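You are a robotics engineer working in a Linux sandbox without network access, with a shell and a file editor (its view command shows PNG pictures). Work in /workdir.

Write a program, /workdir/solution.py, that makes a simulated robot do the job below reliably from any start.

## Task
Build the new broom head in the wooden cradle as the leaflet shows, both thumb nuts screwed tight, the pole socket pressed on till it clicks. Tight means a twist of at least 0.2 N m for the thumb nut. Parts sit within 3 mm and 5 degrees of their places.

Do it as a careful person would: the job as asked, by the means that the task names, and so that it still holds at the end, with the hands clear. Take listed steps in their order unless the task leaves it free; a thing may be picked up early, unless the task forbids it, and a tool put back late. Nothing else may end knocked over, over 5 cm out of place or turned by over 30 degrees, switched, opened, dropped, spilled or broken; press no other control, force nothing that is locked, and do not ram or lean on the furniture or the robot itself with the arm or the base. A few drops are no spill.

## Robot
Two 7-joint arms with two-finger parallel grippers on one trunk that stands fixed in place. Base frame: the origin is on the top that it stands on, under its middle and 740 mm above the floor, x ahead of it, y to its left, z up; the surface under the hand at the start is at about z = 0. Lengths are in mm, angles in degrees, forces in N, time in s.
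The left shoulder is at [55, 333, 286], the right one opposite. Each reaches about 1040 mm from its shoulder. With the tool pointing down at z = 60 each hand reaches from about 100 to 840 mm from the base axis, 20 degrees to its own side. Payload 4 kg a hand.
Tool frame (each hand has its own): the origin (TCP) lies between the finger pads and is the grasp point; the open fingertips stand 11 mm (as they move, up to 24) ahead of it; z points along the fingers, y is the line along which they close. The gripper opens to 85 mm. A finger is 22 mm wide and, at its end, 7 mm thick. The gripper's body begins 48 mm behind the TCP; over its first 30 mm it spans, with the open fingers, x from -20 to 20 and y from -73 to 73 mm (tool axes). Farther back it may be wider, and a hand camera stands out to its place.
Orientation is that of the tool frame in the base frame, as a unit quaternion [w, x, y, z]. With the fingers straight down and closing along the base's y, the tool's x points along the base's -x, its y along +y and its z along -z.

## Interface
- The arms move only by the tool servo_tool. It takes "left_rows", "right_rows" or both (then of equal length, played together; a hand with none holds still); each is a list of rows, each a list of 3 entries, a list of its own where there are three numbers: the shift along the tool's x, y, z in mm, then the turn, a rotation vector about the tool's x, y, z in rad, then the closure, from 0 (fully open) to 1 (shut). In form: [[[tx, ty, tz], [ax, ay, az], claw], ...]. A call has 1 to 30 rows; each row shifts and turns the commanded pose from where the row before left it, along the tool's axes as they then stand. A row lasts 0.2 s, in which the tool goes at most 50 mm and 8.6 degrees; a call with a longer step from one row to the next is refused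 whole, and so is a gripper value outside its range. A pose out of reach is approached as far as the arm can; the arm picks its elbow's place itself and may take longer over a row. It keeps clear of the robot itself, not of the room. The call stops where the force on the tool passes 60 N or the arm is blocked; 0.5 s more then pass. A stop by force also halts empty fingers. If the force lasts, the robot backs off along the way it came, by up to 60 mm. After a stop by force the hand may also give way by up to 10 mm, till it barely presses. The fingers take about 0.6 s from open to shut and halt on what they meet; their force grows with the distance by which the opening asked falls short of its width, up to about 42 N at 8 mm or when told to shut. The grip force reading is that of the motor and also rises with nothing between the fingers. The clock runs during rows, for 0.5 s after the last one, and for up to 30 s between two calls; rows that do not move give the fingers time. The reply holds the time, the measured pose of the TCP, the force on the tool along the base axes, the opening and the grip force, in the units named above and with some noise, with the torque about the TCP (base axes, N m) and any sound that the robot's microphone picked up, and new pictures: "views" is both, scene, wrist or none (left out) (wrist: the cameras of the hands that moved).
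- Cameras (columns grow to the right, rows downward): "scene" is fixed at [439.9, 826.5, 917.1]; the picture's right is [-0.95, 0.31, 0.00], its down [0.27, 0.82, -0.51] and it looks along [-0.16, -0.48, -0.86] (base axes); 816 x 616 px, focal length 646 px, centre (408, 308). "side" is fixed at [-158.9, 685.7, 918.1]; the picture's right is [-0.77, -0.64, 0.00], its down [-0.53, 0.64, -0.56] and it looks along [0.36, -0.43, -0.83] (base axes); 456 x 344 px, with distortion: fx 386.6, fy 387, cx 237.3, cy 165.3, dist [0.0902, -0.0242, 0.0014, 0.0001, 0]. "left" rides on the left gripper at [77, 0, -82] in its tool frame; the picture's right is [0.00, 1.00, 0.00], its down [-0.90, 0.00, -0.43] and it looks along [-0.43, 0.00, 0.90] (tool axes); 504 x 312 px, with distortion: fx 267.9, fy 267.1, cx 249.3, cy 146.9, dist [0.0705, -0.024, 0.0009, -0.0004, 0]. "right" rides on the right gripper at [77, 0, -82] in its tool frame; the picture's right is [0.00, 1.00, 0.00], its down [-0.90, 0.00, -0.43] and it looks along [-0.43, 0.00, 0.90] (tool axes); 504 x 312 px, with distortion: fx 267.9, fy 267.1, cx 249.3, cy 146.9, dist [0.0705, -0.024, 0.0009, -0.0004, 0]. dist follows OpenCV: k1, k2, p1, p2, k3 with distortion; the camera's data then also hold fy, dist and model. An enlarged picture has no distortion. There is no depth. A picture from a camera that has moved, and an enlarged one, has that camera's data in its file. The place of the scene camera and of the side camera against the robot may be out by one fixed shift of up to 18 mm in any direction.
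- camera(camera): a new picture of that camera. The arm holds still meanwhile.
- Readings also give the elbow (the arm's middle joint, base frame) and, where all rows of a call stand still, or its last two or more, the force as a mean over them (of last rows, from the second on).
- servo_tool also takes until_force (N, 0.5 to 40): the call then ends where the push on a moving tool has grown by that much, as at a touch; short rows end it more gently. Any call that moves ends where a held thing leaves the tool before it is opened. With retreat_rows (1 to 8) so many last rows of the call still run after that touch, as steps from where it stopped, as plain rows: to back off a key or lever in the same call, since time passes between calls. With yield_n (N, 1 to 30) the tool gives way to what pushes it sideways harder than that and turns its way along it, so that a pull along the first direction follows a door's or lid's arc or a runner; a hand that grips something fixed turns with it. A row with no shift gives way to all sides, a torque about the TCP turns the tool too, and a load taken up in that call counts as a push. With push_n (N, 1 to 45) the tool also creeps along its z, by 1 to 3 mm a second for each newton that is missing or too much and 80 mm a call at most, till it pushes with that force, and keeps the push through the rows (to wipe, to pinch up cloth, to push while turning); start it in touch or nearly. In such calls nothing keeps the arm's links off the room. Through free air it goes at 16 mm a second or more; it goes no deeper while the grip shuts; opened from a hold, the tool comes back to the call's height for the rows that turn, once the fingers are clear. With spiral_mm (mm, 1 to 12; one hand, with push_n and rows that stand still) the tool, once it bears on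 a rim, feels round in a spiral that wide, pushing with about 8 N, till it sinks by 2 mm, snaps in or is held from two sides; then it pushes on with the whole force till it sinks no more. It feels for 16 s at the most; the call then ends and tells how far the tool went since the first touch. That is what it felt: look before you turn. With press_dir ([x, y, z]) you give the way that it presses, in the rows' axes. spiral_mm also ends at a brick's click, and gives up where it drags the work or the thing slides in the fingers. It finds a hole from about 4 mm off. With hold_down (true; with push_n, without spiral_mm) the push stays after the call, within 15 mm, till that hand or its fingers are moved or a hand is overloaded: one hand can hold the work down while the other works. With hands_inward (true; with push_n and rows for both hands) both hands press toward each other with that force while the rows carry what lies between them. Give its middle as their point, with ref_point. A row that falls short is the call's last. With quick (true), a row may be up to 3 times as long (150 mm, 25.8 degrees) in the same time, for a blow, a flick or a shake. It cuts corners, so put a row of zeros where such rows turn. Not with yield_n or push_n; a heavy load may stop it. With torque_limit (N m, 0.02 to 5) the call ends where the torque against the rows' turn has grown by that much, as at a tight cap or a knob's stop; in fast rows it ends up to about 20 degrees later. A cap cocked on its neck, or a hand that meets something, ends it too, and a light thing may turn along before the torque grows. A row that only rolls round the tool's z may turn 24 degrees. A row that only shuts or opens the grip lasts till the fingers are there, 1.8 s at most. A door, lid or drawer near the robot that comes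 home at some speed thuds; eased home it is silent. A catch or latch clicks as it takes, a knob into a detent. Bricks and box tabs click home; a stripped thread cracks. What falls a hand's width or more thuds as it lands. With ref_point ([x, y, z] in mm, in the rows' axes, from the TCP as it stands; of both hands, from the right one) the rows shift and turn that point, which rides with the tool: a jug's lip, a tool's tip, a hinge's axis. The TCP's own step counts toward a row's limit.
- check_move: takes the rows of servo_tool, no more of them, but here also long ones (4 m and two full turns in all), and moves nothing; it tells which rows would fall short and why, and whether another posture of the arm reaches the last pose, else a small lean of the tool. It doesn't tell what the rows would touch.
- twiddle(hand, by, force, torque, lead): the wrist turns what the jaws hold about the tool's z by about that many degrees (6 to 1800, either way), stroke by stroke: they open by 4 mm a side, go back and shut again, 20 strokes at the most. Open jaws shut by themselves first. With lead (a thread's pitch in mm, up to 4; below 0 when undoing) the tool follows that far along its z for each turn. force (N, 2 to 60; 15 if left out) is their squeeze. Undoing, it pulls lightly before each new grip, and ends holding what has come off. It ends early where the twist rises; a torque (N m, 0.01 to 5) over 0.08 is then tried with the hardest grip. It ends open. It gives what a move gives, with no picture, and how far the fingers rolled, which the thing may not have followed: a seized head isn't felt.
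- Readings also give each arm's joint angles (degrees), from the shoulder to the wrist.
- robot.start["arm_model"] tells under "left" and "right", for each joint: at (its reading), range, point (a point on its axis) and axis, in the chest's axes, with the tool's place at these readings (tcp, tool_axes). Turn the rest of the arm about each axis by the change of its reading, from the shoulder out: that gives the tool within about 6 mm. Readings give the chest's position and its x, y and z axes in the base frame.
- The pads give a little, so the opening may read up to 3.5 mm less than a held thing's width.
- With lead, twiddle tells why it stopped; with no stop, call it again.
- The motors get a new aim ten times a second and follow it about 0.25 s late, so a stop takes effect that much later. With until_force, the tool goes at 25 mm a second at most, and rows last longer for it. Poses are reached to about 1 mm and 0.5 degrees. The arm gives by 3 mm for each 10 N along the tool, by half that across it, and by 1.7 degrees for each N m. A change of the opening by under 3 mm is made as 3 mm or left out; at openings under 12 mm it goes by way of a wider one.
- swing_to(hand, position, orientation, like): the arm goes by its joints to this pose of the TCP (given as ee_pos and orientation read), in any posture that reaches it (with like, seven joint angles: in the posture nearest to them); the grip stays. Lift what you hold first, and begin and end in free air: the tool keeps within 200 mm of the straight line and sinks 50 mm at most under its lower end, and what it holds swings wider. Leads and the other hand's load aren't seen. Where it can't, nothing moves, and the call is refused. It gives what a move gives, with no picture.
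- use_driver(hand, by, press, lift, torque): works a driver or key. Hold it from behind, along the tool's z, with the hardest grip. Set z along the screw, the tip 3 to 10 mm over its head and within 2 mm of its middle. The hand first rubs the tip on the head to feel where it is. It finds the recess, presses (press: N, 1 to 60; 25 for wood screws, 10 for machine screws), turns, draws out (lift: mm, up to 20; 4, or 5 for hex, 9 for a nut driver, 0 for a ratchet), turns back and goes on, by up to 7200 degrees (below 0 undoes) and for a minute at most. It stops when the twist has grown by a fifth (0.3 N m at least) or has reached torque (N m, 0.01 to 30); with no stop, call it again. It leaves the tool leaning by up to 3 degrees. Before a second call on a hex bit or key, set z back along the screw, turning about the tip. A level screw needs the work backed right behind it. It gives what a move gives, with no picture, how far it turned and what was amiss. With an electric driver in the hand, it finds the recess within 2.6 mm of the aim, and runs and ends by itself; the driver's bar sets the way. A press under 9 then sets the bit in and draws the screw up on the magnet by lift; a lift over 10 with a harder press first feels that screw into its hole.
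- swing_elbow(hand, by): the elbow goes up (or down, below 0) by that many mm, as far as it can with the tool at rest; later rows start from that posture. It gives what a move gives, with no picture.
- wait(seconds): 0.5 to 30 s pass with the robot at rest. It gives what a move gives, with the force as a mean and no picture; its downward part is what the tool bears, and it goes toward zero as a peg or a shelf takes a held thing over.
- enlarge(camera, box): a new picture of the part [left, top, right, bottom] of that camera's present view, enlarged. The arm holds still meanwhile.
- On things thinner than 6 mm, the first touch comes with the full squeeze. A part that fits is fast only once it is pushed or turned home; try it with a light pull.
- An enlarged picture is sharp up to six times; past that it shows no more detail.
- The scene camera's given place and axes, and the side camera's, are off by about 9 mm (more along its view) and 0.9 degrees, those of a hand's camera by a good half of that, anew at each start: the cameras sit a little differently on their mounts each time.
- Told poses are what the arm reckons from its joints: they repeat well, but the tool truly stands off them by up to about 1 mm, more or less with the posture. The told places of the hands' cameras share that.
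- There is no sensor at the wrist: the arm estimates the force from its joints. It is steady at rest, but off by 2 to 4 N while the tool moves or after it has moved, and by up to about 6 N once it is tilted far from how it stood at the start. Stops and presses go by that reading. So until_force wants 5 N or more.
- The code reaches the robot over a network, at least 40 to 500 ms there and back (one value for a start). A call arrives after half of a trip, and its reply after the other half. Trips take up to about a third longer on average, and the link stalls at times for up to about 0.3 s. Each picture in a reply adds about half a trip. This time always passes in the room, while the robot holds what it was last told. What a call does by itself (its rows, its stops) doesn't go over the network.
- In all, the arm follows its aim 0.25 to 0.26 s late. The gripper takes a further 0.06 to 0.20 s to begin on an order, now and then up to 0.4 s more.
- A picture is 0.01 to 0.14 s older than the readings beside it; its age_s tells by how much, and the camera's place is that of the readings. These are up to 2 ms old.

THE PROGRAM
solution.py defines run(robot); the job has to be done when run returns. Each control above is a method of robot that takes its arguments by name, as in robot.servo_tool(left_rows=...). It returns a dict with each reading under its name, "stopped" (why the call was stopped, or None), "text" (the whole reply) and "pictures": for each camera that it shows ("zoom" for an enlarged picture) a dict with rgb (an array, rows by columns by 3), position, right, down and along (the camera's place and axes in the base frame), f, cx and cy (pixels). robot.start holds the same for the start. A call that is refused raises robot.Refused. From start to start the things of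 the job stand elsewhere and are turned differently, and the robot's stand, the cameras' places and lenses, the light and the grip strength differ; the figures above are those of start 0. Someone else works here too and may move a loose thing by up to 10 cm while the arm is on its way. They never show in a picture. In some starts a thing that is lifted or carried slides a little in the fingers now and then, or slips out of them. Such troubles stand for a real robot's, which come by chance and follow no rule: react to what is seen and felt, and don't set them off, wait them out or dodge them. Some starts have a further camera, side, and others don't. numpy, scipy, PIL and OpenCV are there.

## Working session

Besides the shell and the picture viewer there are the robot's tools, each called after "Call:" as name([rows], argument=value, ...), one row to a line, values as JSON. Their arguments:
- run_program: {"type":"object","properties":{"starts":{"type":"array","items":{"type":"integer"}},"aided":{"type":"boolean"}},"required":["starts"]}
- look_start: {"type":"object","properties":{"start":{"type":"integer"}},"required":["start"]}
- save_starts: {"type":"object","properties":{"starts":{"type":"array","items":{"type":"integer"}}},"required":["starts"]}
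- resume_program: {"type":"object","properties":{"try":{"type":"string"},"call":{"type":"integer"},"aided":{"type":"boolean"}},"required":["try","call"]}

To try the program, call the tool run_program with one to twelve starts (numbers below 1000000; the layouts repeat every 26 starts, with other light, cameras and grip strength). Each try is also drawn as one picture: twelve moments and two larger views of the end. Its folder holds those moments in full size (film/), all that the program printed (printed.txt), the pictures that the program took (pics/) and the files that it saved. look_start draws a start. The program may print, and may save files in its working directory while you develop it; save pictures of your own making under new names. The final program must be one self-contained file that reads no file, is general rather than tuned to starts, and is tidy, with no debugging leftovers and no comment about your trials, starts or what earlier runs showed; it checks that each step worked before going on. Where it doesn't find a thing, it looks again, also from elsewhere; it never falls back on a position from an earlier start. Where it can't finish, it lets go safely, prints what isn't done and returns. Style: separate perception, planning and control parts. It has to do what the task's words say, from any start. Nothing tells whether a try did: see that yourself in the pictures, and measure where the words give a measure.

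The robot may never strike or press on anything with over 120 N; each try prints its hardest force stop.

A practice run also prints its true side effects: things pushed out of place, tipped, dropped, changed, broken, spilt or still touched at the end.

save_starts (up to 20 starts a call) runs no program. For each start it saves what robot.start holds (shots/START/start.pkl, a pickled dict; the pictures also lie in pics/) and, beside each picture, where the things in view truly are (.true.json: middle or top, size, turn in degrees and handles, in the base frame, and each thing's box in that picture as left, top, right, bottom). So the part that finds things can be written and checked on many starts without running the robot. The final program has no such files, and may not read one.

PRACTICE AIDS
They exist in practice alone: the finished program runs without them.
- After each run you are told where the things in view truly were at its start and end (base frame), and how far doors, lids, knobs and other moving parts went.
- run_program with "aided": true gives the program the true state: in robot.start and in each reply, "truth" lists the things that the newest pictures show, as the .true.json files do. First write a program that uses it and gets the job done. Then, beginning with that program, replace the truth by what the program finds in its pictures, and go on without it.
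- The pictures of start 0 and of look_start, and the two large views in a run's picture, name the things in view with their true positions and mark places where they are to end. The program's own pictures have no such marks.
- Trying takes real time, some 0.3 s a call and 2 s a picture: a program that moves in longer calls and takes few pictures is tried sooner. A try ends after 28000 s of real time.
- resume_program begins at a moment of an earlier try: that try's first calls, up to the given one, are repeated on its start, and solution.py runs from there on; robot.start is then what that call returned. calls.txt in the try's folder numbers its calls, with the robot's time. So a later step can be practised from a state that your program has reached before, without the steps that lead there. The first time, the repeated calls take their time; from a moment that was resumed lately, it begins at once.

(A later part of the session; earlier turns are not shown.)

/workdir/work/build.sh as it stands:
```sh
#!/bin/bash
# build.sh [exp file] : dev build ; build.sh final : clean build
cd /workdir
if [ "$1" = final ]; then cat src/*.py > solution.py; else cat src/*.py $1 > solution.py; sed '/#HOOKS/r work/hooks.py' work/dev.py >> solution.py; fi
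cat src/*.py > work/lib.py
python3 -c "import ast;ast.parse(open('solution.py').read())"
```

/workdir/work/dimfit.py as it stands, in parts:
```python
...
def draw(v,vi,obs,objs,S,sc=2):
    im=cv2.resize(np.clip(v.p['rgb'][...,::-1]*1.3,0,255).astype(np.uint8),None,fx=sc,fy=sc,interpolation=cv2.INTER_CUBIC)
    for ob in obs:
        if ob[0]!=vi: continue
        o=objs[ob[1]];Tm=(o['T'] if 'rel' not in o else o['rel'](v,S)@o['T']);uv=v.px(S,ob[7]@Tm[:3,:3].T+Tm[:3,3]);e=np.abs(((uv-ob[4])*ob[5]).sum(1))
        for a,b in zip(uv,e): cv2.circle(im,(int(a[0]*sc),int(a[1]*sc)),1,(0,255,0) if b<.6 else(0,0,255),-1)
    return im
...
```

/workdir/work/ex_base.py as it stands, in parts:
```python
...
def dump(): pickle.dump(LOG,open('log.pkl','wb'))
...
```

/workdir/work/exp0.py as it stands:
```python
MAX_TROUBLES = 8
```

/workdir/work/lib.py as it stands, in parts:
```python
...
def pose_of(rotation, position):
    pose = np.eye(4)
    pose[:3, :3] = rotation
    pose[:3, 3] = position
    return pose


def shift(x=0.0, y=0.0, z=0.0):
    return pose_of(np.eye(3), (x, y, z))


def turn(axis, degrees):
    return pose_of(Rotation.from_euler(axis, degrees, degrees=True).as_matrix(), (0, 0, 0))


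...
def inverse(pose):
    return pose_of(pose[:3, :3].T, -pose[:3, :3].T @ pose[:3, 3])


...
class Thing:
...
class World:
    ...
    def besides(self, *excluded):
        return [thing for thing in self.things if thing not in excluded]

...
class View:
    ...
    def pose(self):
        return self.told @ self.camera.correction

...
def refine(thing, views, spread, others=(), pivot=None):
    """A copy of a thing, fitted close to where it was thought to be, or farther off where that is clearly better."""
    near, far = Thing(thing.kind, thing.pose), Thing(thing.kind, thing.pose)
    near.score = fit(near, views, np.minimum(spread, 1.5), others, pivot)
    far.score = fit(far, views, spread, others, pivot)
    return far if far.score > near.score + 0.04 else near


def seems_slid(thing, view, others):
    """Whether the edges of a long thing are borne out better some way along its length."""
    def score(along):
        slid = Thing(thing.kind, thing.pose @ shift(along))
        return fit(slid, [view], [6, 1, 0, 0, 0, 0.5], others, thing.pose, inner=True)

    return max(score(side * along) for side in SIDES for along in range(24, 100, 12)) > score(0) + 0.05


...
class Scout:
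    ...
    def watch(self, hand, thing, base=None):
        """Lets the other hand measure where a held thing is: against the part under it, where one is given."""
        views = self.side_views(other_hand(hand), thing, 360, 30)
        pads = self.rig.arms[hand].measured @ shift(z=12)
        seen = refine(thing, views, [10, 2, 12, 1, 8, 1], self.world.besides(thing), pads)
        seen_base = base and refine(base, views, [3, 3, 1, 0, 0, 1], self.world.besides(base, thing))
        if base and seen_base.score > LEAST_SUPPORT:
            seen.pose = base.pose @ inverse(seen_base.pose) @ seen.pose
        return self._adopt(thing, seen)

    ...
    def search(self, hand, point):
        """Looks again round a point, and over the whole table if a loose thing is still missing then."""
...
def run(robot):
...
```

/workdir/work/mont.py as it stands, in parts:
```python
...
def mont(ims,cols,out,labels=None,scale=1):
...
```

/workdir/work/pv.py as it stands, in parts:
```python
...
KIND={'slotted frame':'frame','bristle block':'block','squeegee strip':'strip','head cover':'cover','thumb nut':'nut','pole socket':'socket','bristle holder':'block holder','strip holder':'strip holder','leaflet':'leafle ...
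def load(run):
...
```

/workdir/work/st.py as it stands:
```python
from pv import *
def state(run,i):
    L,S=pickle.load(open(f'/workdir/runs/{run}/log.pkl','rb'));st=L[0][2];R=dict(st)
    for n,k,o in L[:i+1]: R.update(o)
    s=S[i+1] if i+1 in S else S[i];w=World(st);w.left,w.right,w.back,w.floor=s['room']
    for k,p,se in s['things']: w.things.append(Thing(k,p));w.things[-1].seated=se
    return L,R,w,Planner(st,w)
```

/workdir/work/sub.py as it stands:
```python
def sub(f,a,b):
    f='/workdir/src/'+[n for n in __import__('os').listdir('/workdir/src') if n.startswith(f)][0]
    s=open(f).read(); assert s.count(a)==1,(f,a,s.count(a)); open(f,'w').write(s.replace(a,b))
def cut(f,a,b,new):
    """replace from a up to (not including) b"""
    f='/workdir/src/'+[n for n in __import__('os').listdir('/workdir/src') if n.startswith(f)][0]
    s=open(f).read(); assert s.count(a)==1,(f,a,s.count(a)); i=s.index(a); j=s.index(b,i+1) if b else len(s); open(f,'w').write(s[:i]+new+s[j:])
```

Call:
run_program(starts=[788,817,845,874,901,929], aided=true)

```text
start 788: the program ran to its end; ended at 1440 s after 627 calls; force stops 0; side effects: none; picture: runs/039_start788/film.png
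truly, at the start (base frame, mm): slotted frame middle [428.0, 258.0, 25.0], turned 64.0 degrees; bristle block middle [176.0, 472.0, 50.0], turned -101.0 degrees; bristle block middle [231.0, 461.0, 50.0], turned -101.0 degrees; bristle block middle [156.0, 374.0, 50.0], turned -101.0 degrees; bristle block middle [211.0, 363.0, 50.0], turned -101.0 degrees; squeegee strip middle [324.0, 572.0, 50.0], turned -91.0 degrees; head cover middle [150.0, 79.0, 23.0], turned -67.0 degrees; thumb nut middle [417.0, 105.0, 8.0], turned -128.0 degrees; thumb nut middle [291.0, 11.0, 8.0], turned -88.0 degrees; pole socket middle [223.0, -134.0, 15.0], turned -132.0 degrees; leaflet middle [624.0, 210.0, 133.0], turned -90.0 degrees; strip holder middle [323.0, 572.0, 15.0], turned -91.0 degrees; bristle holder middle [194.0, 418.0, 18.0], turned -101.0 degrees
truly, at the end (base frame, mm): slotted frame middle [301.0, 211.0, 99.0], turned 90.0 degrees; bristle block middle [285.0, 165.0, 64.0], turned 90.0 degrees; bristle block middle [318.0, 164.0, 64.0], turned -90.0 degrees; bristle block middle [285.0, 256.0, 64.0], turned -90.0 degrees; bristle block middle [317.0, 257.0, 64.0], turned -90.0 degrees; squeegee strip middle [301.0, 210.0, 64.0], turned -90.0 degrees; head cover middle [302.0, 211.0, 109.0], turned -90.0 degrees; thumb nut middle [301.0, 109.0, 120.0], turned -155.0 degrees; thumb nut middle [300.0, 313.0, 120.0], turned -113.0 degrees; pole socket middle [302.0, 211.0, 145.0], turned 22.0 degrees
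While fitting the strip: the part slipped out of the fingers.
While fitting the strip: the fingers met something on their way to the strip.
While fitting the strip: the part slipped out of the fingers.
While fitting the cover: the part slipped out of the fingers.
The broom head is built.

start 817: the program ran to its end; ended at 1123 s after 426 calls; force stops 0; side effects: none; picture: runs/039_start817/film.png
truly, at the start (base frame, mm): slotted frame middle [441.0, -93.0, 25.0], turned -86.0 degrees; bristle block middle [289.0, 304.0, 50.0], turned -104.0 degrees; bristle block middle [344.0, 290.0, 50.0], turned -104.0 degrees; bristle block middle [265.0, 207.0, 50.0], turned -104.0 degrees; bristle block middle [320.0, 193.0, 50.0], turned -104.0 degrees; squeegee strip middle [451.0, 233.0, 50.0], turned -107.0 degrees; head cover middle [402.0, -376.0, 23.0], turned 1.0 degrees; thumb nut middle [433.0, -266.0, 8.0], turned 58.0 degrees; thumb nut middle [211.0, -62.0, 8.0], turned -132.0 degrees; pole socket middle [118.0, -240.0, 15.0], turned 80.0 degrees; leaflet middle [627.0, -68.0, 133.0], turned -89.0 degrees; strip holder middle [450.0, 233.0, 15.0], turned -107.0 degrees; bristle holder middle [304.0, 248.0, 18.0], turned -104.0 degrees
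truly, at the end (base frame, mm): slotted frame middle [301.0, -89.0, 99.0], turned -90.0 degrees; bristle block middle [285.0, -43.0, 64.0], turned 90.0 degrees; bristle block middle [318.0, -44.0, 64.0], turned -90.0 degrees; bristle block middle [285.0, -135.0, 64.0], turned -90.0 degrees; bristle block middle [318.0, -135.0, 64.0], turned -90.0 degrees; squeegee strip middle [301.0, -89.0, 64.0], turned -90.0 degrees; head cover middle [300.0, -89.0, 108.0], turned 90.0 degrees; thumb nut middle [301.0, -191.0, 120.0], turned 59.0 degrees; thumb nut middle [301.0, 13.0, 120.0], turned -130.0 degrees; pole socket middle [301.0, -89.0, 145.0], turned 30.0 degrees
The broom head is built.

start 845: the program ran to its end; ended at 1148 s after 434 calls; force stops 0; side effects: none; picture: runs/039_start845/film.png
truly, at the start (base frame, mm): slotted frame middle [438.0, -44.0, 25.0], turned -82.0 degrees; bristle block middle [121.0, 177.0, 50.0], turned -52.0 degrees; bristle block middle [164.0, 212.0, 50.0], turned -52.0 degrees; bristle block middle [183.0, 98.0, 50.0], turned -52.0 degrees; bristle block middle [227.0, 133.0, 50.0], turned -52.0 degrees; squeegee strip middle [379.0, 215.0, 50.0], turned -101.0 degrees; head cover middle [216.0, -466.0, 23.0], turned -170.0 degrees; thumb nut middle [210.0, -278.0, 8.0], turned 25.0 degrees; thumb nut middle [401.0, -349.0, 8.0], turned -93.0 degrees; pole socket middle [289.0, -377.0, 15.0], turned 163.0 degrees; leaflet middle [612.0, -41.0, 133.0], turned -86.0 degrees; refill carton middle [660.0, -530.0, 60.0], turned -96.0 degrees; strip holder middle [378.0, 215.0, 15.0], turned -101.0 degrees
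truly, at the end (base frame, mm): slotted frame middle [301.0, -90.0, 99.0], turned -90.0 degrees; bristle block middle [285.0, -44.0, 64.0], turned -90.0 degrees; bristle block middle [318.0, -44.0, 64.0], turned -90.0 degrees; bristle block middle [318.0, -136.0, 64.0], turned -90.0 degrees; bristle block middle [285.0, -136.0, 64.0], turned -90.0 degrees; squeegee strip middle [301.0, -89.0, 64.0], turned -90.0 degrees; head cover middle [302.0, -90.0, 109.0], turned -90.0 degrees; thumb nut middle [301.0, 12.0, 120.0], turned 49.0 degrees; thumb nut middle [301.0, -192.0, 120.0], turned -63.0 degrees; pole socket middle [302.0, -90.0, 145.0], turned 173.0 degrees
The broom head is built.

start 874: the program ran to its end; ended at 1084 s after 424 calls; force stops 0; side effects: none; picture: runs/039_start874/film.png
truly, at the start (base frame, mm): slotted frame middle [313.0, 194.0, 25.0], turned -92.0 degrees; bristle block middle [56.0, 571.0, 50.0], turned -55.0 degrees; bristle block middle [101.0, 604.0, 50.0], turned -55.0 degrees; bristle block middle [113.0, 490.0, 50.0], turned -55.0 degrees; bristle block middle [159.0, 522.0, 50.0], turned -55.0 degrees; squeegee strip middle [310.0, 463.0, 50.0], turned -101.0 degrees; head cover middle [145.0, -17.0, 23.0], turned 119.0 degrees; thumb nut middle [281.0, -174.0, 8.0], turned -24.0 degrees; thumb nut middle [68.0, 241.0, 8.0], turned 2.0 degrees; pole socket middle [113.0, -186.0, 15.0], turned -115.0 degrees; leaflet middle [518.0, 196.0, 133.0], turned -88.0 degrees; bristle holder middle [107.0, 547.0, 18.0], turned -55.0 degrees; refill carton middle [560.0, -230.0, 60.0], turned -96.0 degrees; strip holder middle [309.0, 463.0, 15.0], turned -101.0 degrees
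truly, at the end (base frame, mm): slotted frame middle [201.0, 209.0, 99.0], turned -90.0 degrees; bristle block middle [185.0, 163.0, 64.0], turned 90.0 degrees; bristle block middle [218.0, 163.0, 64.0], turned 90.0 degrees; bristle block middle [185.0, 255.0, 64.0], turned 90.0 degrees; bristle block middle [218.0, 255.0, 64.0], turned 90.0 degrees; squeegee strip middle [201.0, 209.0, 64.0], turned 90.0 degrees; head cover middle [200.0, 209.0, 109.0], turned 90.0 degrees; thumb nut middle [201.0, 107.0, 120.0], turned -48.0 degrees; thumb nut middle [201.0, 311.0, 120.0], turned 65.0 degrees; pole socket middle [200.0, 209.0, 145.0], turned 38.0 degrees
The broom head is built.

start 901: the program ran to its end; ended at 1074 s after 398 calls; force stops 0; side effects: none; picture: runs/039_start901/film.png
truly, at the start (base frame, mm): slotted frame middle [417.0, 179.0, 25.0], turned -94.0 degrees; bristle block middle [173.0, 562.0, 50.0], turned -82.0 degrees; bristle block middle [228.0, 570.0, 50.0], turned -82.0 degrees; bristle block middle [187.0, 463.0, 50.0], turned -82.0 degrees; bristle block middle [242.0, 471.0, 50.0], turned -82.0 degrees; squeegee strip middle [391.0, 552.0, 50.0], turned -80.0 degrees; head cover middle [103.0, -136.0, 23.0], turned 13.0 degrees; thumb nut middle [268.0, -53.0, 8.0], turned 18.0 degrees; thumb nut middle [399.0, 17.0, 8.0], turned 152.0 degrees; pole socket middle [115.0, 75.0, 15.0], turned -47.0 degrees; strip holder middle [390.0, 552.0, 15.0], turned -80.0 degrees; leaflet middle [595.0, 286.0, 133.0], turned -88.0 degrees; bristle holder middle [208.0, 516.0, 18.0], turned -82.0 degrees; refill carton middle [660.0, -230.0, 60.0], turned -96.0 degrees
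truly, at the end (base frame, mm): slotted frame middle [301.0, 211.0, 99.0], turned -90.0 degrees; bristle block middle [285.0, 164.0, 64.0], turned 90.0 degrees; bristle block middle [318.0, 165.0, 64.0], turned 91.0 degrees; bristle block middle [284.0, 256.0, 64.0], turned 91.0 degrees; bristle block middle [317.0, 257.0, 64.0], turned -90.0 degrees; squeegee strip middle [301.0, 211.0, 64.0], turned -90.0 degrees; head cover middle [301.0, 210.0, 109.0], turned 90.0 degrees; thumb nut middle [301.0, 109.0, 120.0], turned 21.0 degrees; thumb nut middle [301.0, 313.0, 120.0], turned -171.0 degrees; pole socket middle [301.0, 210.0, 145.0], turned -120.0 degrees
While fitting the frame: the frame does not sit in its place.
The broom head is built.

start 929: the program ran to its end; ended at 1036 s after 439 calls; force stops 0; side effects: none; picture: runs/039_start929/film.png
truly, at the start (base frame, mm): slotted frame middle [375.0, -56.0, 25.0], turned -103.0 degrees; bristle block middle [237.0, 333.0, 50.0], turned -119.0 degrees; bristle block middle [286.0, 306.0, 50.0], turned -119.0 degrees; bristle block middle [189.0, 245.0, 50.0], turned -119.0 degrees; bristle block middle [238.0, 218.0, 50.0], turned -119.0 degrees; squeegee strip middle [387.0, 245.0, 50.0], turned -88.0 degrees; head cover middle [251.0, -339.0, 23.0], turned 174.0 degrees; thumb nut middle [65.0, -66.0, 8.0], turned 132.0 degrees; thumb nut middle [393.0, -246.0, 8.0], turned 83.0 degrees; pole socket middle [297.0, -221.0, 14.0], turned -146.0 degrees; strip holder middle [386.0, 245.0, 15.0], turned -88.0 degrees; leaflet middle [566.0, -37.0, 133.0], turned -93.0 degrees; bristle holder middle [237.0, 276.0, 18.0], turned -119.0 degrees; refill carton middle [610.0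, -480.0, 60.0], turned -96.0 degrees
truly, at the end (base frame, mm): slotted frame middle [251.0, -39.0, 99.0], turned -90.0 degrees; bristle block middle [235.0, 7.0, 64.0], turned -90.0 degrees; bristle block middle [235.0, -85.0, 64.0], turned 90.0 degrees; bristle block middle [267.0, -85.0, 64.0], turned -90.0 degrees; bristle block middle [268.0, 7.0, 64.0], turned -90.0 degrees; squeegee strip middle [251.0, -39.0, 64.0], turned -90.0 degrees; head cover middle [251.0, -39.0, 109.0], turned 90.0 degrees; thumb nut middle [251.0, 63.0, 120.0], turned 107.0 degrees; thumb nut middle [251.0, -141.0, 120.0], turned 87.0 degrees; pole socket middle [251.0, -40.0, 145.0], turned 16.0 degrees
While fitting the nut: the nut is not where it was.
The broom head is built.
```

```bash
cd /workdir/work; python3 na.py 039; grep -n -B1 -A8 'pick' ../runs/039_start901/notes.txt | head -24 | sed 's/ \+/ /g' | cut -c1-190
```

```text
== 039_start788 While fitting the strip: the part slipped out of the fingers.
While fitting the strip: the fingers met something on their way to the strip.
While fitting the strip: the part slipped out of the fingers
   77:T  the part slipped out of the fingers | 102:ms 0.75 [361 571 24] e[0 0 -0] tilt 118/116 | strip True | [102] plan other hand left 13.5 w31.4 2s | [110] Error close_on off [ 0.5 -0.4 -6.9  0.  -0.1  0.2] w 47.1 31.4 tipz 11.1 grasp [  0.  -20.4  79.  -61.   61.   74.2] | 110:T  the fingers met something on their way to the strip | 134:ms 0.74 [362 571 24] e[0 -0 -0] tilt 117/116 | strip True | [134] plan other hand left 10.8 w31.4 2s | 145:T  the part slipped out of the fingers | 168:ms 0.64 [356 572 27] e[1 -0 -1] tilt 121/120 | strip True | [168] plan other hand left 10.8 w31.4 2s | 188:wa strip l True sup 0.84 | [198] hand_over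 right w 3.9 t 438 | 208:wa strip r True sup 0.79 | [220] hand_over left w 8.7 t 487 | 368:T  the part slipped out of the fingers | 396:ms 0.80 [180 146 23] e[0 -0 -0] tilt 0/0 | cover True | [396] plan seat right 0.4 w56 0s | 425:wa cover r True sup 0.70 | 432:td39 | 491:f1.5 | 540:f0.9 | 574:inspect socket 0.53 | 583:ref | 584:ref | 618:f0.7
== 039_start817 The broom head is built.
   143:td16 | 144:stopped in row 3 (left hand): it sank and bears again, or is held from two sides; the comm | 156:wa block l True sup 0.64 | 255:wa cover r True sup 0.66 | 311:f1.0 | 333:stopped in row 3 (left hand): it sank and bears again, or is held from two sides; the comm | 361:f0.3 | 419:f1.2
== 039_start845 The broom head is built.
   92:wa strip l True sup 0.76 | 301:f0.4 | 351:f1.0 | 426:f1.0
== 039_start874 The broom head is built.
   90:td66 | 294:f1.2 | 344:f0.8 | 417:f0.6
== 039_start901 While fitting the frame: the frame does not sit in its place.
The broom head is built.
   63:T  the frame does not sit in its place | 77:ms 0.68 [298 209 99 ] e[1 0 -0 ] tilt 0/0 | frame True | 94:td66 | 292:f1.2 | 338:f1.0 | 353:inspect socket 0.55 | 391:f1.3
== 039_start929 While fitting the nut: the nut is not where it was.
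The broom head is built.
   232:td37 | 249:inspect nut 0.24 | 252:inspect nut 0.11 | 252:T  the nut is not where it was | 310:f0.8 | 356:f0.6 | 432:f1.4
5-[44] inspect frame l True sup 0.80 mid [415.5 179.1 24.5] moved [-0.1 0. -0. 0. 0. 0. ] TRUE-EST [ 1.5 -0.1 0.5]
6:[50] pick left cost 0.0 tilt 0 w 56.0 t 150
7-[54] touch_down err [ 0.1 -0.5 -0. ] F [-1.6, 1.9, 0.2]
8-[63] examine frame l True sup 0.80 mid [300.5 209.9 101.1] moved [ 0.2 -1.7 2.7 -0.5 0.1 0.1] TRUE-EST [-0.5 0.1 -2.1]
9-[63] bring TROUBLE the frame does not sit in its place
10-[63] let_go 1
11-[77] make_sure [298.6 209.7 99.2] -> 0.68 [298.1 209.7 99. ] TRUE-EST [ 1.9 0.3 -0. ] tilt 0/0
12-[77] find_fallen frame True
13-[77] recover 
14-[77] plan 
--
16-[82] inspect strip l True sup 0.82 mid [391.4 551.7 49.8] moved [ 0.6 -0.3 -0. 0. 0. 0. ] TRUE-EST [-0.4 0.3 0.2]
17:[88] pick left cost 0.0 tilt 0 w 9.2 t 223
18-[91] line_up frame l None sup 0.73 mid [298.5 210.1 98.4] moved [ 0.3 -0.4 0. -0. 0. -0.1] TRUE-EST [ 1.5 -0.1 0.6] tilt 0/0
19-[94] touch_down err [-0.1 0.2 66. ] F [-1.4, 3.5, -0.1]
20-[95] feel_round [ -0.9 2. -65.6]
21-[96] touch_down err [0.1 0.1 0.4] F [-2.8, 0.3, 0.8]
22-[105] examine strip l True sup 0.84 mid [298.5 211.5 65.7] moved [-1.2 0.5 2.1 1.4 0.3 -0.1] TRUE-EST [-0.5 0.5 -1.7]
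23-[105] bring ----- seated True h 0.0 real 249
24-[105] plan 
25-[105] plan 
--
29-[111] inspect block l True sup 0.86 mid [227.9 569.4 49.8] moved [ 0.3 0.2 -0. -0. 0. 0.1] TRUE-EST [0.1 0.6 0.2]
30:[117] pick left cost 0.0 tilt 0 w 10.1 t 274
```

Call:
run_program(starts=[2601,2629,2657,2684,2711,2739], aided=true)

```text
start 2601: the program ran to its end; ended at 1233 s after 459 calls; force stops 0; side effects: none; picture: runs/040_start2601/film.png
truly, at the start (base frame, mm): slotted frame middle [438.0, -201.0, 25.0], turned -78.0 degrees; bristle block middle [180.0, 268.0, 50.0], turned -100.0 degrees; bristle block middle [235.0, 259.0, 50.0], turned -100.0 degrees; bristle block middle [163.0, 169.0, 50.0], turned -100.0 degrees; bristle block middle [218.0, 160.0, 50.0], turned -100.0 degrees; squeegee strip middle [487.0, 134.0, 50.0], turned -91.0 degrees; head cover middle [246.0, -511.0, 23.0], turned -85.0 degrees; thumb nut middle [424.0, -487.0, 8.0], turned 66.0 degrees; thumb nut middle [184.0, -136.0, 8.0], turned -57.0 degrees; pole socket middle [500.0, -379.0, 15.0], turned 31.0 degrees; refill carton middle [660.0, -530.0, 60.0], turned -96.0 degrees; strip holder middle [486.0, 134.0, 15.0], turned -91.0 degrees; leaflet middle [624.0, -90.0, 133.0], turned -90.0 degrees
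truly, at the end (base frame, mm): slotted frame middle [300.0, -89.0, 99.0], turned -90.0 degrees; bristle block middle [283.0, -43.0, 64.0], turned -89.0 degrees; bristle block middle [318.0, -134.0, 64.0], turned -90.0 degrees; bristle block middle [316.0, -42.0, 64.0], turned -89.0 degrees; bristle block middle [284.0, -135.0, 64.0], turned -90.0 degrees; squeegee strip middle [300.0, -89.0, 64.0], turned -90.0 degrees; head cover middle [300.0, -89.0, 109.0], turned -90.0 degrees; thumb nut middle [301.0, -191.0, 120.0], turned 133.0 degrees; thumb nut middle [300.0, 13.0, 120.0], turned -59.0 degrees; pole socket middle [300.0, -89.0, 145.0], turned -155.0 degrees
While fitting the socket: the part slipped out of the fingers.
The broom head is built.

start 2629: the program ran to its end; ended at 1358 s after 500 calls; force stops 0; side effects: none; picture: runs/040_start2629/film.png
truly, at the start (base frame, mm): slotted frame middle [424.0, -114.0, 25.0], turned -117.0 degrees; bristle block middle [279.0, 275.0, 50.0], turned -95.0 degrees; bristle block middle [335.0, 269.0, 50.0], turned -95.0 degrees; bristle block middle [270.0, 175.0, 50.0], turned -95.0 degrees; bristle block middle [326.0, 170.0, 50.0], turned -95.0 degrees; squeegee strip middle [434.0, 190.0, 50.0], turned -90.0 degrees; head cover middle [240.0, -370.0, 23.0], turned -81.0 degrees; thumb nut middle [373.0, -558.0, 8.0], turned 110.0 degrees; thumb nut middle [571.0, -350.0, 8.0], turned -178.0 degrees; pole socket middle [362.0, -336.0, 15.0], turned -150.0 degrees; leaflet middle [625.0, -70.0, 133.0], turned -89.0 degrees; strip holder middle [433.0, 190.0, 15.0], turned -90.0 degrees; refill carton middle [660.0, -530.0, 60.0], turned -96.0 degrees; bristle holder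 middle [303.0, 222.0, 18.0], turned -95.0 degrees
truly, at the end (base frame, mm): slotted frame middle [300.0, -89.0, 99.0], turned 90.0 degrees; bristle block middle [316.0, -136.0, 64.0], turned -90.0 degrees; bristle block middle [283.0, -136.0, 64.0], turned -89.0 degrees; bristle block middle [316.0, -43.0, 64.0], turned -90.0 degrees; bristle block middle [283.0, -43.0, 64.0], turned -90.0 degrees; squeegee strip middle [300.0, -90.0, 64.0], turned -90.0 degrees; head cover middle [300.0, -90.0, 109.0], turned -90.0 degrees; thumb nut middle [300.0, -191.0, 120.0], turned 119.0 degrees; thumb nut middle [299.0, 13.0, 120.0], turned -118.0 degrees; pole socket middle [300.0, -90.0, 145.0], turned 39.0 degrees
While fitting the nut: the part slipped out of the fingers.
The broom head is built.

start 2657: the program ran to its end; ended at 965 s after 388 calls; force stops 0; side effects: none; picture: runs/040_start2657/film.png
truly, at the start (base frame, mm): slotted frame middle [422.0, -2.0, 25.0], turned -73.0 degrees; bristle block middle [201.0, 273.0, 50.0], turned -101.0 degrees; bristle block middle [256.0, 262.0, 50.0], turned -101.0 degrees; bristle block middle [183.0, 174.0, 50.0], turned -101.0 degrees; bristle block middle [238.0, 164.0, 50.0], turned -101.0 degrees; squeegee strip middle [443.0, 258.0, 50.0], turned -86.0 degrees; head cover middle [224.0, -371.0, 23.0], turned 133.0 degrees; thumb nut middle [399.0, -258.0, 8.0], turned -50.0 degrees; thumb nut middle [404.0, -205.0, 8.0], turned 65.0 degrees; pole socket middle [487.0, -494.0, 15.0], turned -176.0 degrees; leaflet middle [604.0, -90.0, 133.0], turned -92.0 degrees; strip holder middle [442.0, 258.0, 15.0], turned -86.0 degrees; bristle holder middle [219.0, 218.0,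 18.0], turned -101.0 degrees; refill carton middle [660.0, -530.0, 60.0], turned -96.0 degrees
truly, at the end (base frame, mm): slotted frame middle [301.0, -90.0, 99.0], turned -90.0 degrees; bristle block middle [285.0, -44.0, 64.0], turned -90.0 degrees; bristle block middle [318.0, -44.0, 64.0], turned -90.0 degrees; bristle block middle [285.0, -136.0, 64.0], turned -90.0 degrees; bristle block middle [318.0, -137.0, 64.0], turned -90.0 degrees; squeegee strip middle [302.0, -90.0, 64.0], turned -90.0 degrees; head cover middle [301.0, -91.0, 109.0], turned 90.0 degrees; thumb nut middle [301.0, -192.0, 120.0], turned -74.0 degrees; thumb nut middle [301.0, 12.0, 120.0], turned 11.0 degrees; pole socket middle [301.0, -91.0, 145.0], turned 151.0 degrees
The broom head is built.

start 2684: the program ran to its end; ended at 1006 s after 404 calls; force stops 0; side effects: none; picture: runs/040_start2684/film.png
truly, at the start (base frame, mm): slotted frame middle [452.0, -128.0, 25.0], turned -86.0 degrees; bristle block middle [222.0, 224.0, 50.0], turned -86.0 degrees; bristle block middle [278.0, 229.0, 50.0], turned -86.0 degrees; bristle block middle [229.0, 125.0, 50.0], turned -86.0 degrees; bristle block middle [285.0, 129.0, 50.0], turned -86.0 degrees; squeegee strip middle [459.0, 198.0, 50.0], turned -103.0 degrees; head cover middle [196.0, -311.0, 23.0], turned -80.0 degrees; thumb nut middle [571.0, -385.0, 8.0], turned -155.0 degrees; thumb nut middle [422.0, -501.0, 8.0], turned 42.0 degrees; pole socket middle [343.0, -318.0, 15.0], turned -63.0 degrees; leaflet middle [624.0, -90.0, 133.0], turned -90.0 degrees; strip holder middle [458.0, 198.0, 15.0], turned -103.0 degrees
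truly, at the end (base frame, mm): slotted frame middle [301.0, -91.0, 99.0], turned -90.0 degrees; bristle block middle [284.0, -45.0, 64.0], turned -90.0 degrees; bristle block middle [317.0, -45.0, 64.0], turned -90.0 degrees; bristle block middle [285.0, -137.0, 64.0], turned -90.0 degrees; bristle block middle [318.0, -136.0, 64.0], turned -90.0 degrees; squeegee strip middle [300.0, -91.0, 64.0], turned 90.0 degrees; head cover middle [300.0, -91.0, 109.0], turned -90.0 degrees; thumb nut middle [300.0, 11.0, 120.0], turned -63.0 degrees; thumb nut middle [301.0, -193.0, 120.0], turned 109.0 degrees; pole socket middle [301.0, -91.0, 145.0], turned 150.0 degrees
While fitting the nut: the fingers did not close on the nut.
The broom head is built.

start 2711: the program ran to its end; ended at 1748 s after 641 calls; force stops 0; side effects: none; picture: runs/040_start2711/film.png
truly, at the start (base frame, mm): slotted frame middle [417.0, -57.0, 25.0], turned -83.0 degrees; bristle block middle [223.0, 256.0, 50.0], turned -73.0 degrees; bristle block middle [277.0, 272.0, 50.0], turned -73.0 degrees; bristle block middle [253.0, 160.0, 50.0], turned -73.0 degrees; bristle block middle [306.0, 177.0, 50.0], turned -73.0 degrees; squeegee strip middle [421.0, 267.0, 50.0], turned -91.0 degrees; head cover middle [318.0, -391.0, 23.0], turned -1.0 degrees; thumb nut middle [534.0, -331.0, 8.0], turned -78.0 degrees; thumb nut middle [427.0, -286.0, 8.0], turned -48.0 degrees; pole socket middle [341.0, -293.0, 15.0], turned -113.0 degrees; leaflet middle [612.0, -52.0, 133.0], turned -91.0 degrees; strip holder middle [420.0, 267.0, 15.0], turned -91.0 degrees; refill carton middle [660.0, -530.0, 60.0], turned -96.0 degrees; bristle holder middle [265.0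, 216.0, 18.0], turned -73.0 degrees
truly, at the end (base frame, mm): slotted frame middle [301.0, -91.0, 99.0], turned -90.0 degrees; bristle block middle [285.0, -45.0, 64.0], turned 90.0 degrees; bristle block middle [318.0, -45.0, 64.0], turned -90.0 degrees; bristle block middle [285.0, -137.0, 64.0], turned -90.0 degrees; bristle block middle [318.0, -137.0, 64.0], turned -90.0 degrees; squeegee strip middle [301.0, -90.0, 64.0], turned 90.0 degrees; head cover middle [302.0, -91.0, 109.0], turned 90.0 degrees; thumb nut middle [301.0, 11.0, 120.0], turned 167.0 degrees; thumb nut middle [301.0, -193.0, 120.0], turned -41.0 degrees; pole socket middle [302.0, -91.0, 145.0], turned 154.0 degrees
While fitting the block: the block did not go into its place.
While fitting the nut: the part slipped out of the fingers.
While fitting the nut: the part slipped out of the fingers.
The broom head is built.

start 2739: the program ran to its end; ended at 1264 s after 511 calls; force stops 0; side effects: none; picture: runs/040_start2739/film.png
truly, at the start (base frame, mm): slotted frame middle [423.0, 103.0, 25.0], turned 84.0 degrees; bristle block middle [156.0, 536.0, 50.0], turned -95.0 degrees; bristle block middle [212.0, 531.0, 50.0], turned -95.0 degrees; bristle block middle [148.0, 436.0, 50.0], turned -95.0 degrees; bristle block middle [204.0, 431.0, 50.0], turned -95.0 degrees; squeegee strip middle [396.0, 519.0, 50.0], turned -126.0 degrees; head cover middle [124.0, 24.0, 23.0], turned -73.0 degrees; thumb nut middle [181.0, 248.0, 8.0], turned 64.0 degrees; thumb nut middle [377.0, -87.0, 8.0], turned -65.0 degrees; pole socket middle [234.0, 118.0, 15.0], turned 75.0 degrees; bristle holder middle [180.0, 484.0, 18.0], turned -95.0 degrees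; leaflet middle [624.0, 210.0, 133.0], turned -90.0 degrees; strip holder middle [395.0, 519.0, 15.0], turned -126.0 degrees
truly, at the end (base frame, mm): slotted frame middle [301.0, 211.0, 99.0], turned 90.0 degrees; bristle block middle [285.0, 164.0, 64.0], turned 90.0 degrees; bristle block middle [318.0, 165.0, 64.0], turned 90.0 degrees; bristle block middle [285.0, 257.0, 64.0], turned -90.0 degrees; bristle block middle [317.0, 257.0, 64.0], turned -90.0 degrees; squeegee strip middle [300.0, 210.0, 64.0], turned 90.0 degrees; head cover middle [301.0, 210.0, 109.0], turned -90.0 degrees; thumb nut middle [300.0, 313.0, 120.0], turned 39.0 degrees; thumb nut middle [301.0, 109.0, 120.0], turned -62.0 degrees; pole socket middle [302.0, 210.0, 145.0], turned 76.0 degrees
While fitting the cover: the part slipped out of the fingers.
While fitting the socket: no socket was found that a hand can take.
While fitting the socket: no socket was found that a hand can take.
The broom head is built.
```

```bash
cd /workdir/work; sed -i "s/print('==', d.split('\/')\[-1\], open.*/print('==', d.split('\/')[-1])/" na.py; python3 na.py 040
```

```text
== 040_start2601
   177:wa block r True sup 0.56 | 235:td36 | 290:f0.4 | 338:f0.9 | 381:T  the part slipped out of the fingers | 406:ms 0.88 [415 -409 15] e[0 -0 -0] tilt 93/93 | socket True | [406] plan seat right 13.4 w30 0s | 451:f0.6
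== 040_start2629
   108:td70 | 110:td69 | 116:wa block l True sup 0.64 | 258:T  the part slipped out of the fingers | 283:ms 0.81 [405 -74 8] e[0 0 -0] tilt 180/180 | nut True | [283] plan table right 14.7 w26.8 6s | 329:f1.0 | [329] plan table right 14.7 w26.8 6s | 366:ms 0.74 [437 -481 13] e[-0 -0 0] tilt 90/90 | nut True | [366] plan seat left 11.2 w26.8 1s | 417:f0.5 | 493:f0.4
== 040_start2657
   281:f0.6 | 329:f1.3 | 381:f0.8
== 040_start2684
   [243] Error close_on off [-0.3 -0.5 -0.2  0.2 -0.   0.3] w 0.0 26.8 tipz 2.8 grasp [   0.     0.    26.6   90.  -155.9    0. ] | 243:T  the fingers did not close on the nut | 302:f0.5 | 347:f0.5 | 397:f0.5
== 040_start2711
   113:wa block l True sup 0.69 | 203:td74 | 205:td68 | 207:td65 | 209:td64 | 216:wa block r False sup 0.31 | 224:td78 | 226:td65 | 228:td64 | 235:wa block r False sup 0.34 | 243:td66 | 245:td65 | 252:wa block r False sup 0.35 | 256:T  the block did not go into its place | 262:td40 | 264:td24 | 266:td14 | 298:ms 0.67 [234 231 60] e[-0 -0 -0] tilt 32/32 | block True | [298] plan seat right 3.2 w9.9 0s | 320:td18 | 327:wa block r True sup 0.72 | 353:td37 | 410:f0.4 | 425:T  the part slipped out of the fingers | 450:ms 0.85 [505 -318 8] | nut True | [450] plan table right 14.1 w26.8 7s | 464:T  the part slipped out of the fingers | 492:ms 0.87 [530 -406 8] | nut True | [492] plan table left 15.3 w26.8 21s | 506:ref | 506:ref | 531:ms 0.81 [440 -480 13] e[-0 0 -0] tilt 90/90 | nut True | [531] plan seat right 13.9 w26.8 1s | 580:f0.4 | 632:f0.5
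== 040_start2739
   220:T  the part slipped out of the fingers | 246:ms 0.85 [160 55 23] e[-0 0 -0] tilt 0/0 | cover True | [246] plan seat left 0.7 w56 0s | 316:f0.4 | 368:f1.3 | 375:T  no socket was found that a hand can take | 393:T  no socket was found that a hand can take | 414:ms 0.81 [234 117 14] e[-0 0 0] tilt 93/93 | socket True | [414] plan table right 12.8 w60 2s | 453:ms 0.84 [279 -123 15] e[0 0 -0] tilt 93/93 | socket True | [453] plan seat left 11.1 w30 0s | 459:inspect socket 0.57 | 468:ref | 503:f0.5
```

```bash
cd /workdir/work; cat > q9.py <<'E'
from st import *
L,views,_=load('040_start2711')
for i in range(190,270):
    n,k,o=L[i]
    if n=='servo_tool' and (o['stopped'] or i<203): print(i,o['right_ee_pos'],o['right_gripper_width'],o['right_ft_force'],(o['stopped'] or '')[28:70])
    b=[(t['centre'],t.get('tilt')) for t in o.get('truth',[]) if t['name']=='bristle block' and t['centre'][2]>70]
    if b and n!='servo_tool':print(i,n,b)
V=[v for v in views if 209<v.i<=216 and v.zoom]
ims=[]
for v in V:
    T=[t for t in v.things if t.kind=='block' and not t.seated][0];ims.append(draw(v,[T]))
for v in V: v._colours=v._coloured_for=None
R={}
for n,k,o in L[:217]:R.update(o)
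tool=pose_of(Rotation.from_quat(np.roll(R['right_orientation'],-1)).as_matrix(),R['right_ee_pos'])
pickle.dump((V,tool),open('/tmp/w.pkl','wb'))
mont(ims,2,'m.png',['']*len(ims),1)
E
python3 q9.py | cut -c1-150 | uniq -f2 | head -40
```

```text
192 [227.9, 240.4, 148.3] 25.9 [0.8, -0.7, -1.0] 
193 [226.4, 244.0, 133.4] 25.9 [0.1, -1.4, -0.9] 
194 [223.8, 251.1, 105.1] 25.9 [1.3, -0.9, -1.2] 
195 [224.0, 250.9, 105.1] 10.1 [1.0, 0.4, -0.6] 
196 [224.6, 250.9, 140.2] 10.1 [-1.3, 0.7, -1.7] 
197 [224.4, 250.1, 160.5] 10.1 [-0.6, -0.2, -0.6] 
198 swing_to [([365.0, 167.0, 261.0], 14)]
199 swing_to [([285.0, -48.0, 170.0], 2)]
201 [285.3, -50.4, 207.5] 10.1 [1.0, -1.0, -0.7] 
202 [285.5, -48.8, 193.5] 10.1 [0.6, 0.3, 6.9] 
203 [286.4, -46.3, 192.1] 10.1 [0.4, -0.7, 0.7] ): the force on the tool changed by as muc
205 [287.3, -45.2, 186.7] 10.1 [0.5, -0.9, 0.2] ): the force on the tool changed by as muc
207 [288.6, -43.5, 183.6] 10.4 [0.7, 0.0, 2.1] ): the force on the tool changed by as muc
209 [287.8, -44.1, 182.2] 10.4 [0.0, 0.5, -0.6] ): the force on the tool changed by as muc
210 swing_to [([287.0, -53.0, 123.0], 19)]
221 camera [([288.0, -53.0, 188.0], 19)]
223 [284.5, -50.7, 196.9] 10.1 [0.7, -0.5, -0.2] ): the force on the tool changed by as muc
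224 [284.6, -50.6, 196.9] 10.1 [1.3, -0.2, -0.1] ): the force on the tool changed by as muc
225 [286.2, -46.5, 183.3] 10.1 [1.6, -1.0, 0.4] ): it sank and bears again, or is held fro
226 [286.8, -46.1, 183.1] 10.1 [0.5, -2.2, 1.3] ): the force on the tool changed by as muc
228 [287.0, -46.8, 182.9] 10.1 [2.1, 0.2, -0.2] ): the force on the tool changed by as muc
229 swing_to [([287.0, -57.0, 125.0], 19)]
240 camera [([286.0, -57.0, 189.0], 19)]
243 [285.0, -52.7, 185.0] 10.1 [1.2, 0.8, 1.5] ): the force on the tool changed by as muc
245 [285.4, -51.0, 184.1] 10.1 [1.9, 0.6, 0.6] ): the force on the tool changed by as muc
246 swing_to [([283.0, -61.0, 126.0], 19)]
259 swing_to [([226.0, 241.0, 164.0], 18)]
262 [224.2, 248.6, 146.0] 10.1 [0.3, 1.1, -0.2] d): the force on the tool changed by as mu
264 [224.3, 250.1, 129.8] 10.1 [-0.6, -1.6, 0.0] ): the force on the tool changed by as muc
266 [224.0, 251.9, 120.0] 10.1 [1.3, -0.8, -0.3] ): the force on the tool changed by as muc
268 [227.9, 249.3, 116.7] 10.1 [-0.9, -0.1, -0.2] ): the force on the tool changed by as muc
```

View /workdir/work/m.png

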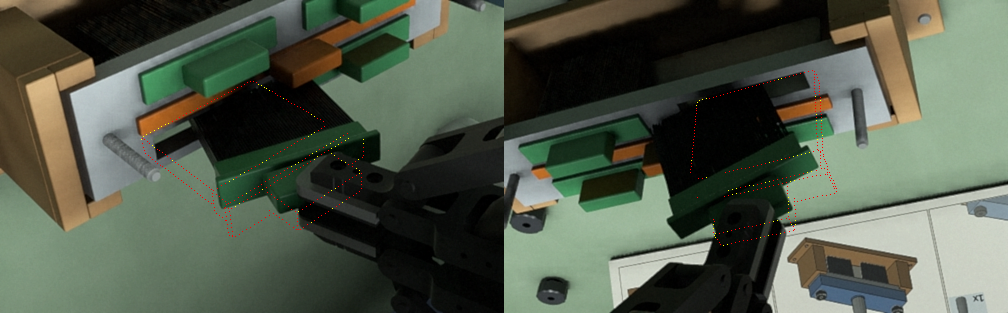

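```bash
cd /workdir/work; python3 - <<'E'
from sub import *
sub('50','''        pads = self.rig.arms[hand].measured @ shift(z=12)
        seen = refine(thing, views, [10, 2, 12, 1, 8, 1], self.world.besides(thing), pads)
''','''        seen = refine_held(thing, views, self.world.besides(thing), self.rig.arms[hand].measured @ shift(z=12))
''')
sub('20','''def seems_slid(''','''def refine_held(thing, views, others, pads):
    """A copy of a thing, fitted as it may have slid and turned between the pads."""
    def fitted(along, tilt):
        slid = Thing(thing.kind, pads @ shift(along) @ turn("y", tilt) @ inverse(pads) @ thing.pose)
        return refine(slid, views, [10, 2, 12, 1, 8, 1], others, pads)

    near = fitted(0, 0)
    if near.score > 0.6:
        return near
    far = max(itertools.starmap(fitted, itertools.product((-14, 0, 14), range(-28, 29, 14))),
              key=lambda guess: guess.score)
    return far if far.score > near.score + 0.06 else near


def seems_slid(''')
E
cd ..; work/build.sh work/exp0.py; cd work; cat > tw.py <<'E'
from st import *
import re,multiprocessing as mp
def one(run):
    N=[l for l in open(f'/workdir/runs/{run}/notes.txt') if ' watch ' in l and 'sup' in l and float(re.search(r'sup ([\d.]+)',l)[1])<0.63]
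    if not N: return []
    L,views,_=load(run);out=[]
    for l in N:
        i=int(re.match(r'\[(\d+)',l)[1]);kind=l.split()[2];h={'l':'left','r':'right'}[l.split()[3]]
        W=[v for v in views if v.i<=i and v.hand!=h and not v.zoom][-2:]
        V=[next((z for z in views if z.i==w.i+1 and z.zoom),w) for w in W]
        R={}
        for n,k,o in L[:i+1]:R.update(o)
        tool=pose_of(Rotation.from_quat(np.roll(R[h+'_orientation'],-1)).as_matrix(),R[h+'_ee_pos'])
        T=min([t for t in V[-1].things if t.kind==kind and not t.seated],key=lambda t:np.linalg.norm(t.middle-tool[:3,3]));O=[t for t in V[-1].things if t is not T]
        a=refine(T,V,[10,2,12,1,8,1],O,tool@shift(z=12));t0=time.process_time();b=refine_held(T,V,O,tool@shift(z=12));t0=time.process_time()-t0
        tr=[t for n,k,o in L[W[0].i:i+1] for t in o.get('truth',[]) if KIND.get(t['name'])==kind]
        tr=min(tr,key=lambda t:np.linalg.norm(t['centre']-T.middle)) if tr else None
        e=lambda s:(f"{np.linalg.norm(tr['centre']-s.middle):.1f}" if tr else '')+f" t{np.degrees(np.arccos(min(1,s.pose[2,2]))):.0f}"
        out.append(f"{run[4:]} {i} {kind} old {a.score:.2f} {e(a)} new {b.score:.2f} {e(b)} true t{tr and tr.get('tilt')} {t0:.0f}s")
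    return out
if __name__=='__main__':
    runs=[d.split('/')[-2] for d in sorted(glob.glob('/workdir/runs/03[4-9]*/notes.txt')+glob.glob('/workdir/runs/04*/notes.txt'))]
    with mp.Pool(2,maxtasksperchild=1) as p:
        for o in p.imap(one,runs):
            for l in o: print(l,flush=True)
E
timeout 560 python3 tw.py
```

```text
multiprocessing.pool.RemoteTraceback: 
"""
Traceback (most recent call last):
  File "/workdir/work/tw.py", line 6, in one
    L,views,_=load(run);out=[]
              ~~~~^^^^^
  File "/workdir/work/pv.py", line 9, in load
    L=pickle.load(open(glob.glob(f'/workdir/runs/{run}/log.pkl')[0],'rb'));L,S=L if isinstance(L,tuple) else (L,{});st=L[0][2]
                       ~~~~~~~~~~~~~~~~~~~~~~~~~~~~~~~~~~~~~~~~~^^^
IndexError: list index out of range
"""

The above exception was the direct cause of the following exception:

Traceback (most recent call last):
  File "/workdir/work/tw.py", line 24, in <module>
    for o in p.imap(one,runs):
             ~~~~~~^^^^^^^^^^
IndexError: list index out of range
```

```bash
cd /workdir/work; sed -i "s#\]\*/notes.txt')+glob.glob('/workdir/runs/04\*/notes.txt')#]*/log.pkl')+glob.glob('/workdir/runs/04*/log.pkl')#" tw.py; timeout 560 python3 tw.py 2>&1 | tail -30; df -h /workdir | tail -1
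```

```text
start296 731 block old 0.48 0.4 t52 new 0.48 0.4 t52 true t53 4s
start626 123 block old 0.56 1.3 t0 new 0.56 1.3 t0 true t1 4s
start626 165 block old 0.40 3.5 t1 new 0.40 3.5 t1 true t1 3s
start654 190 block old 0.45 5.2 t2 new 0.45 5.2 t2 true t0 4s
start654 262 block old 0.50 1.7 t0 new 0.50 1.7 t0 true t1 3s
start2601 177 block old 0.55 0.6 t2 new 0.55 0.6 t2 true t1 4s
start2711 216 block old 0.33 10.2 t0 new 0.60 1.4 t20 true t19 6s
start2711 235 block old 0.30 14.6 t1 new 0.60 0.7 t19 true t19 6s
start2711 252 block old 0.36 10.6 t1 new 0.58 1.0 t19 true t19 6s
/dev/vda        252G  6.3G   75G   8% /
```

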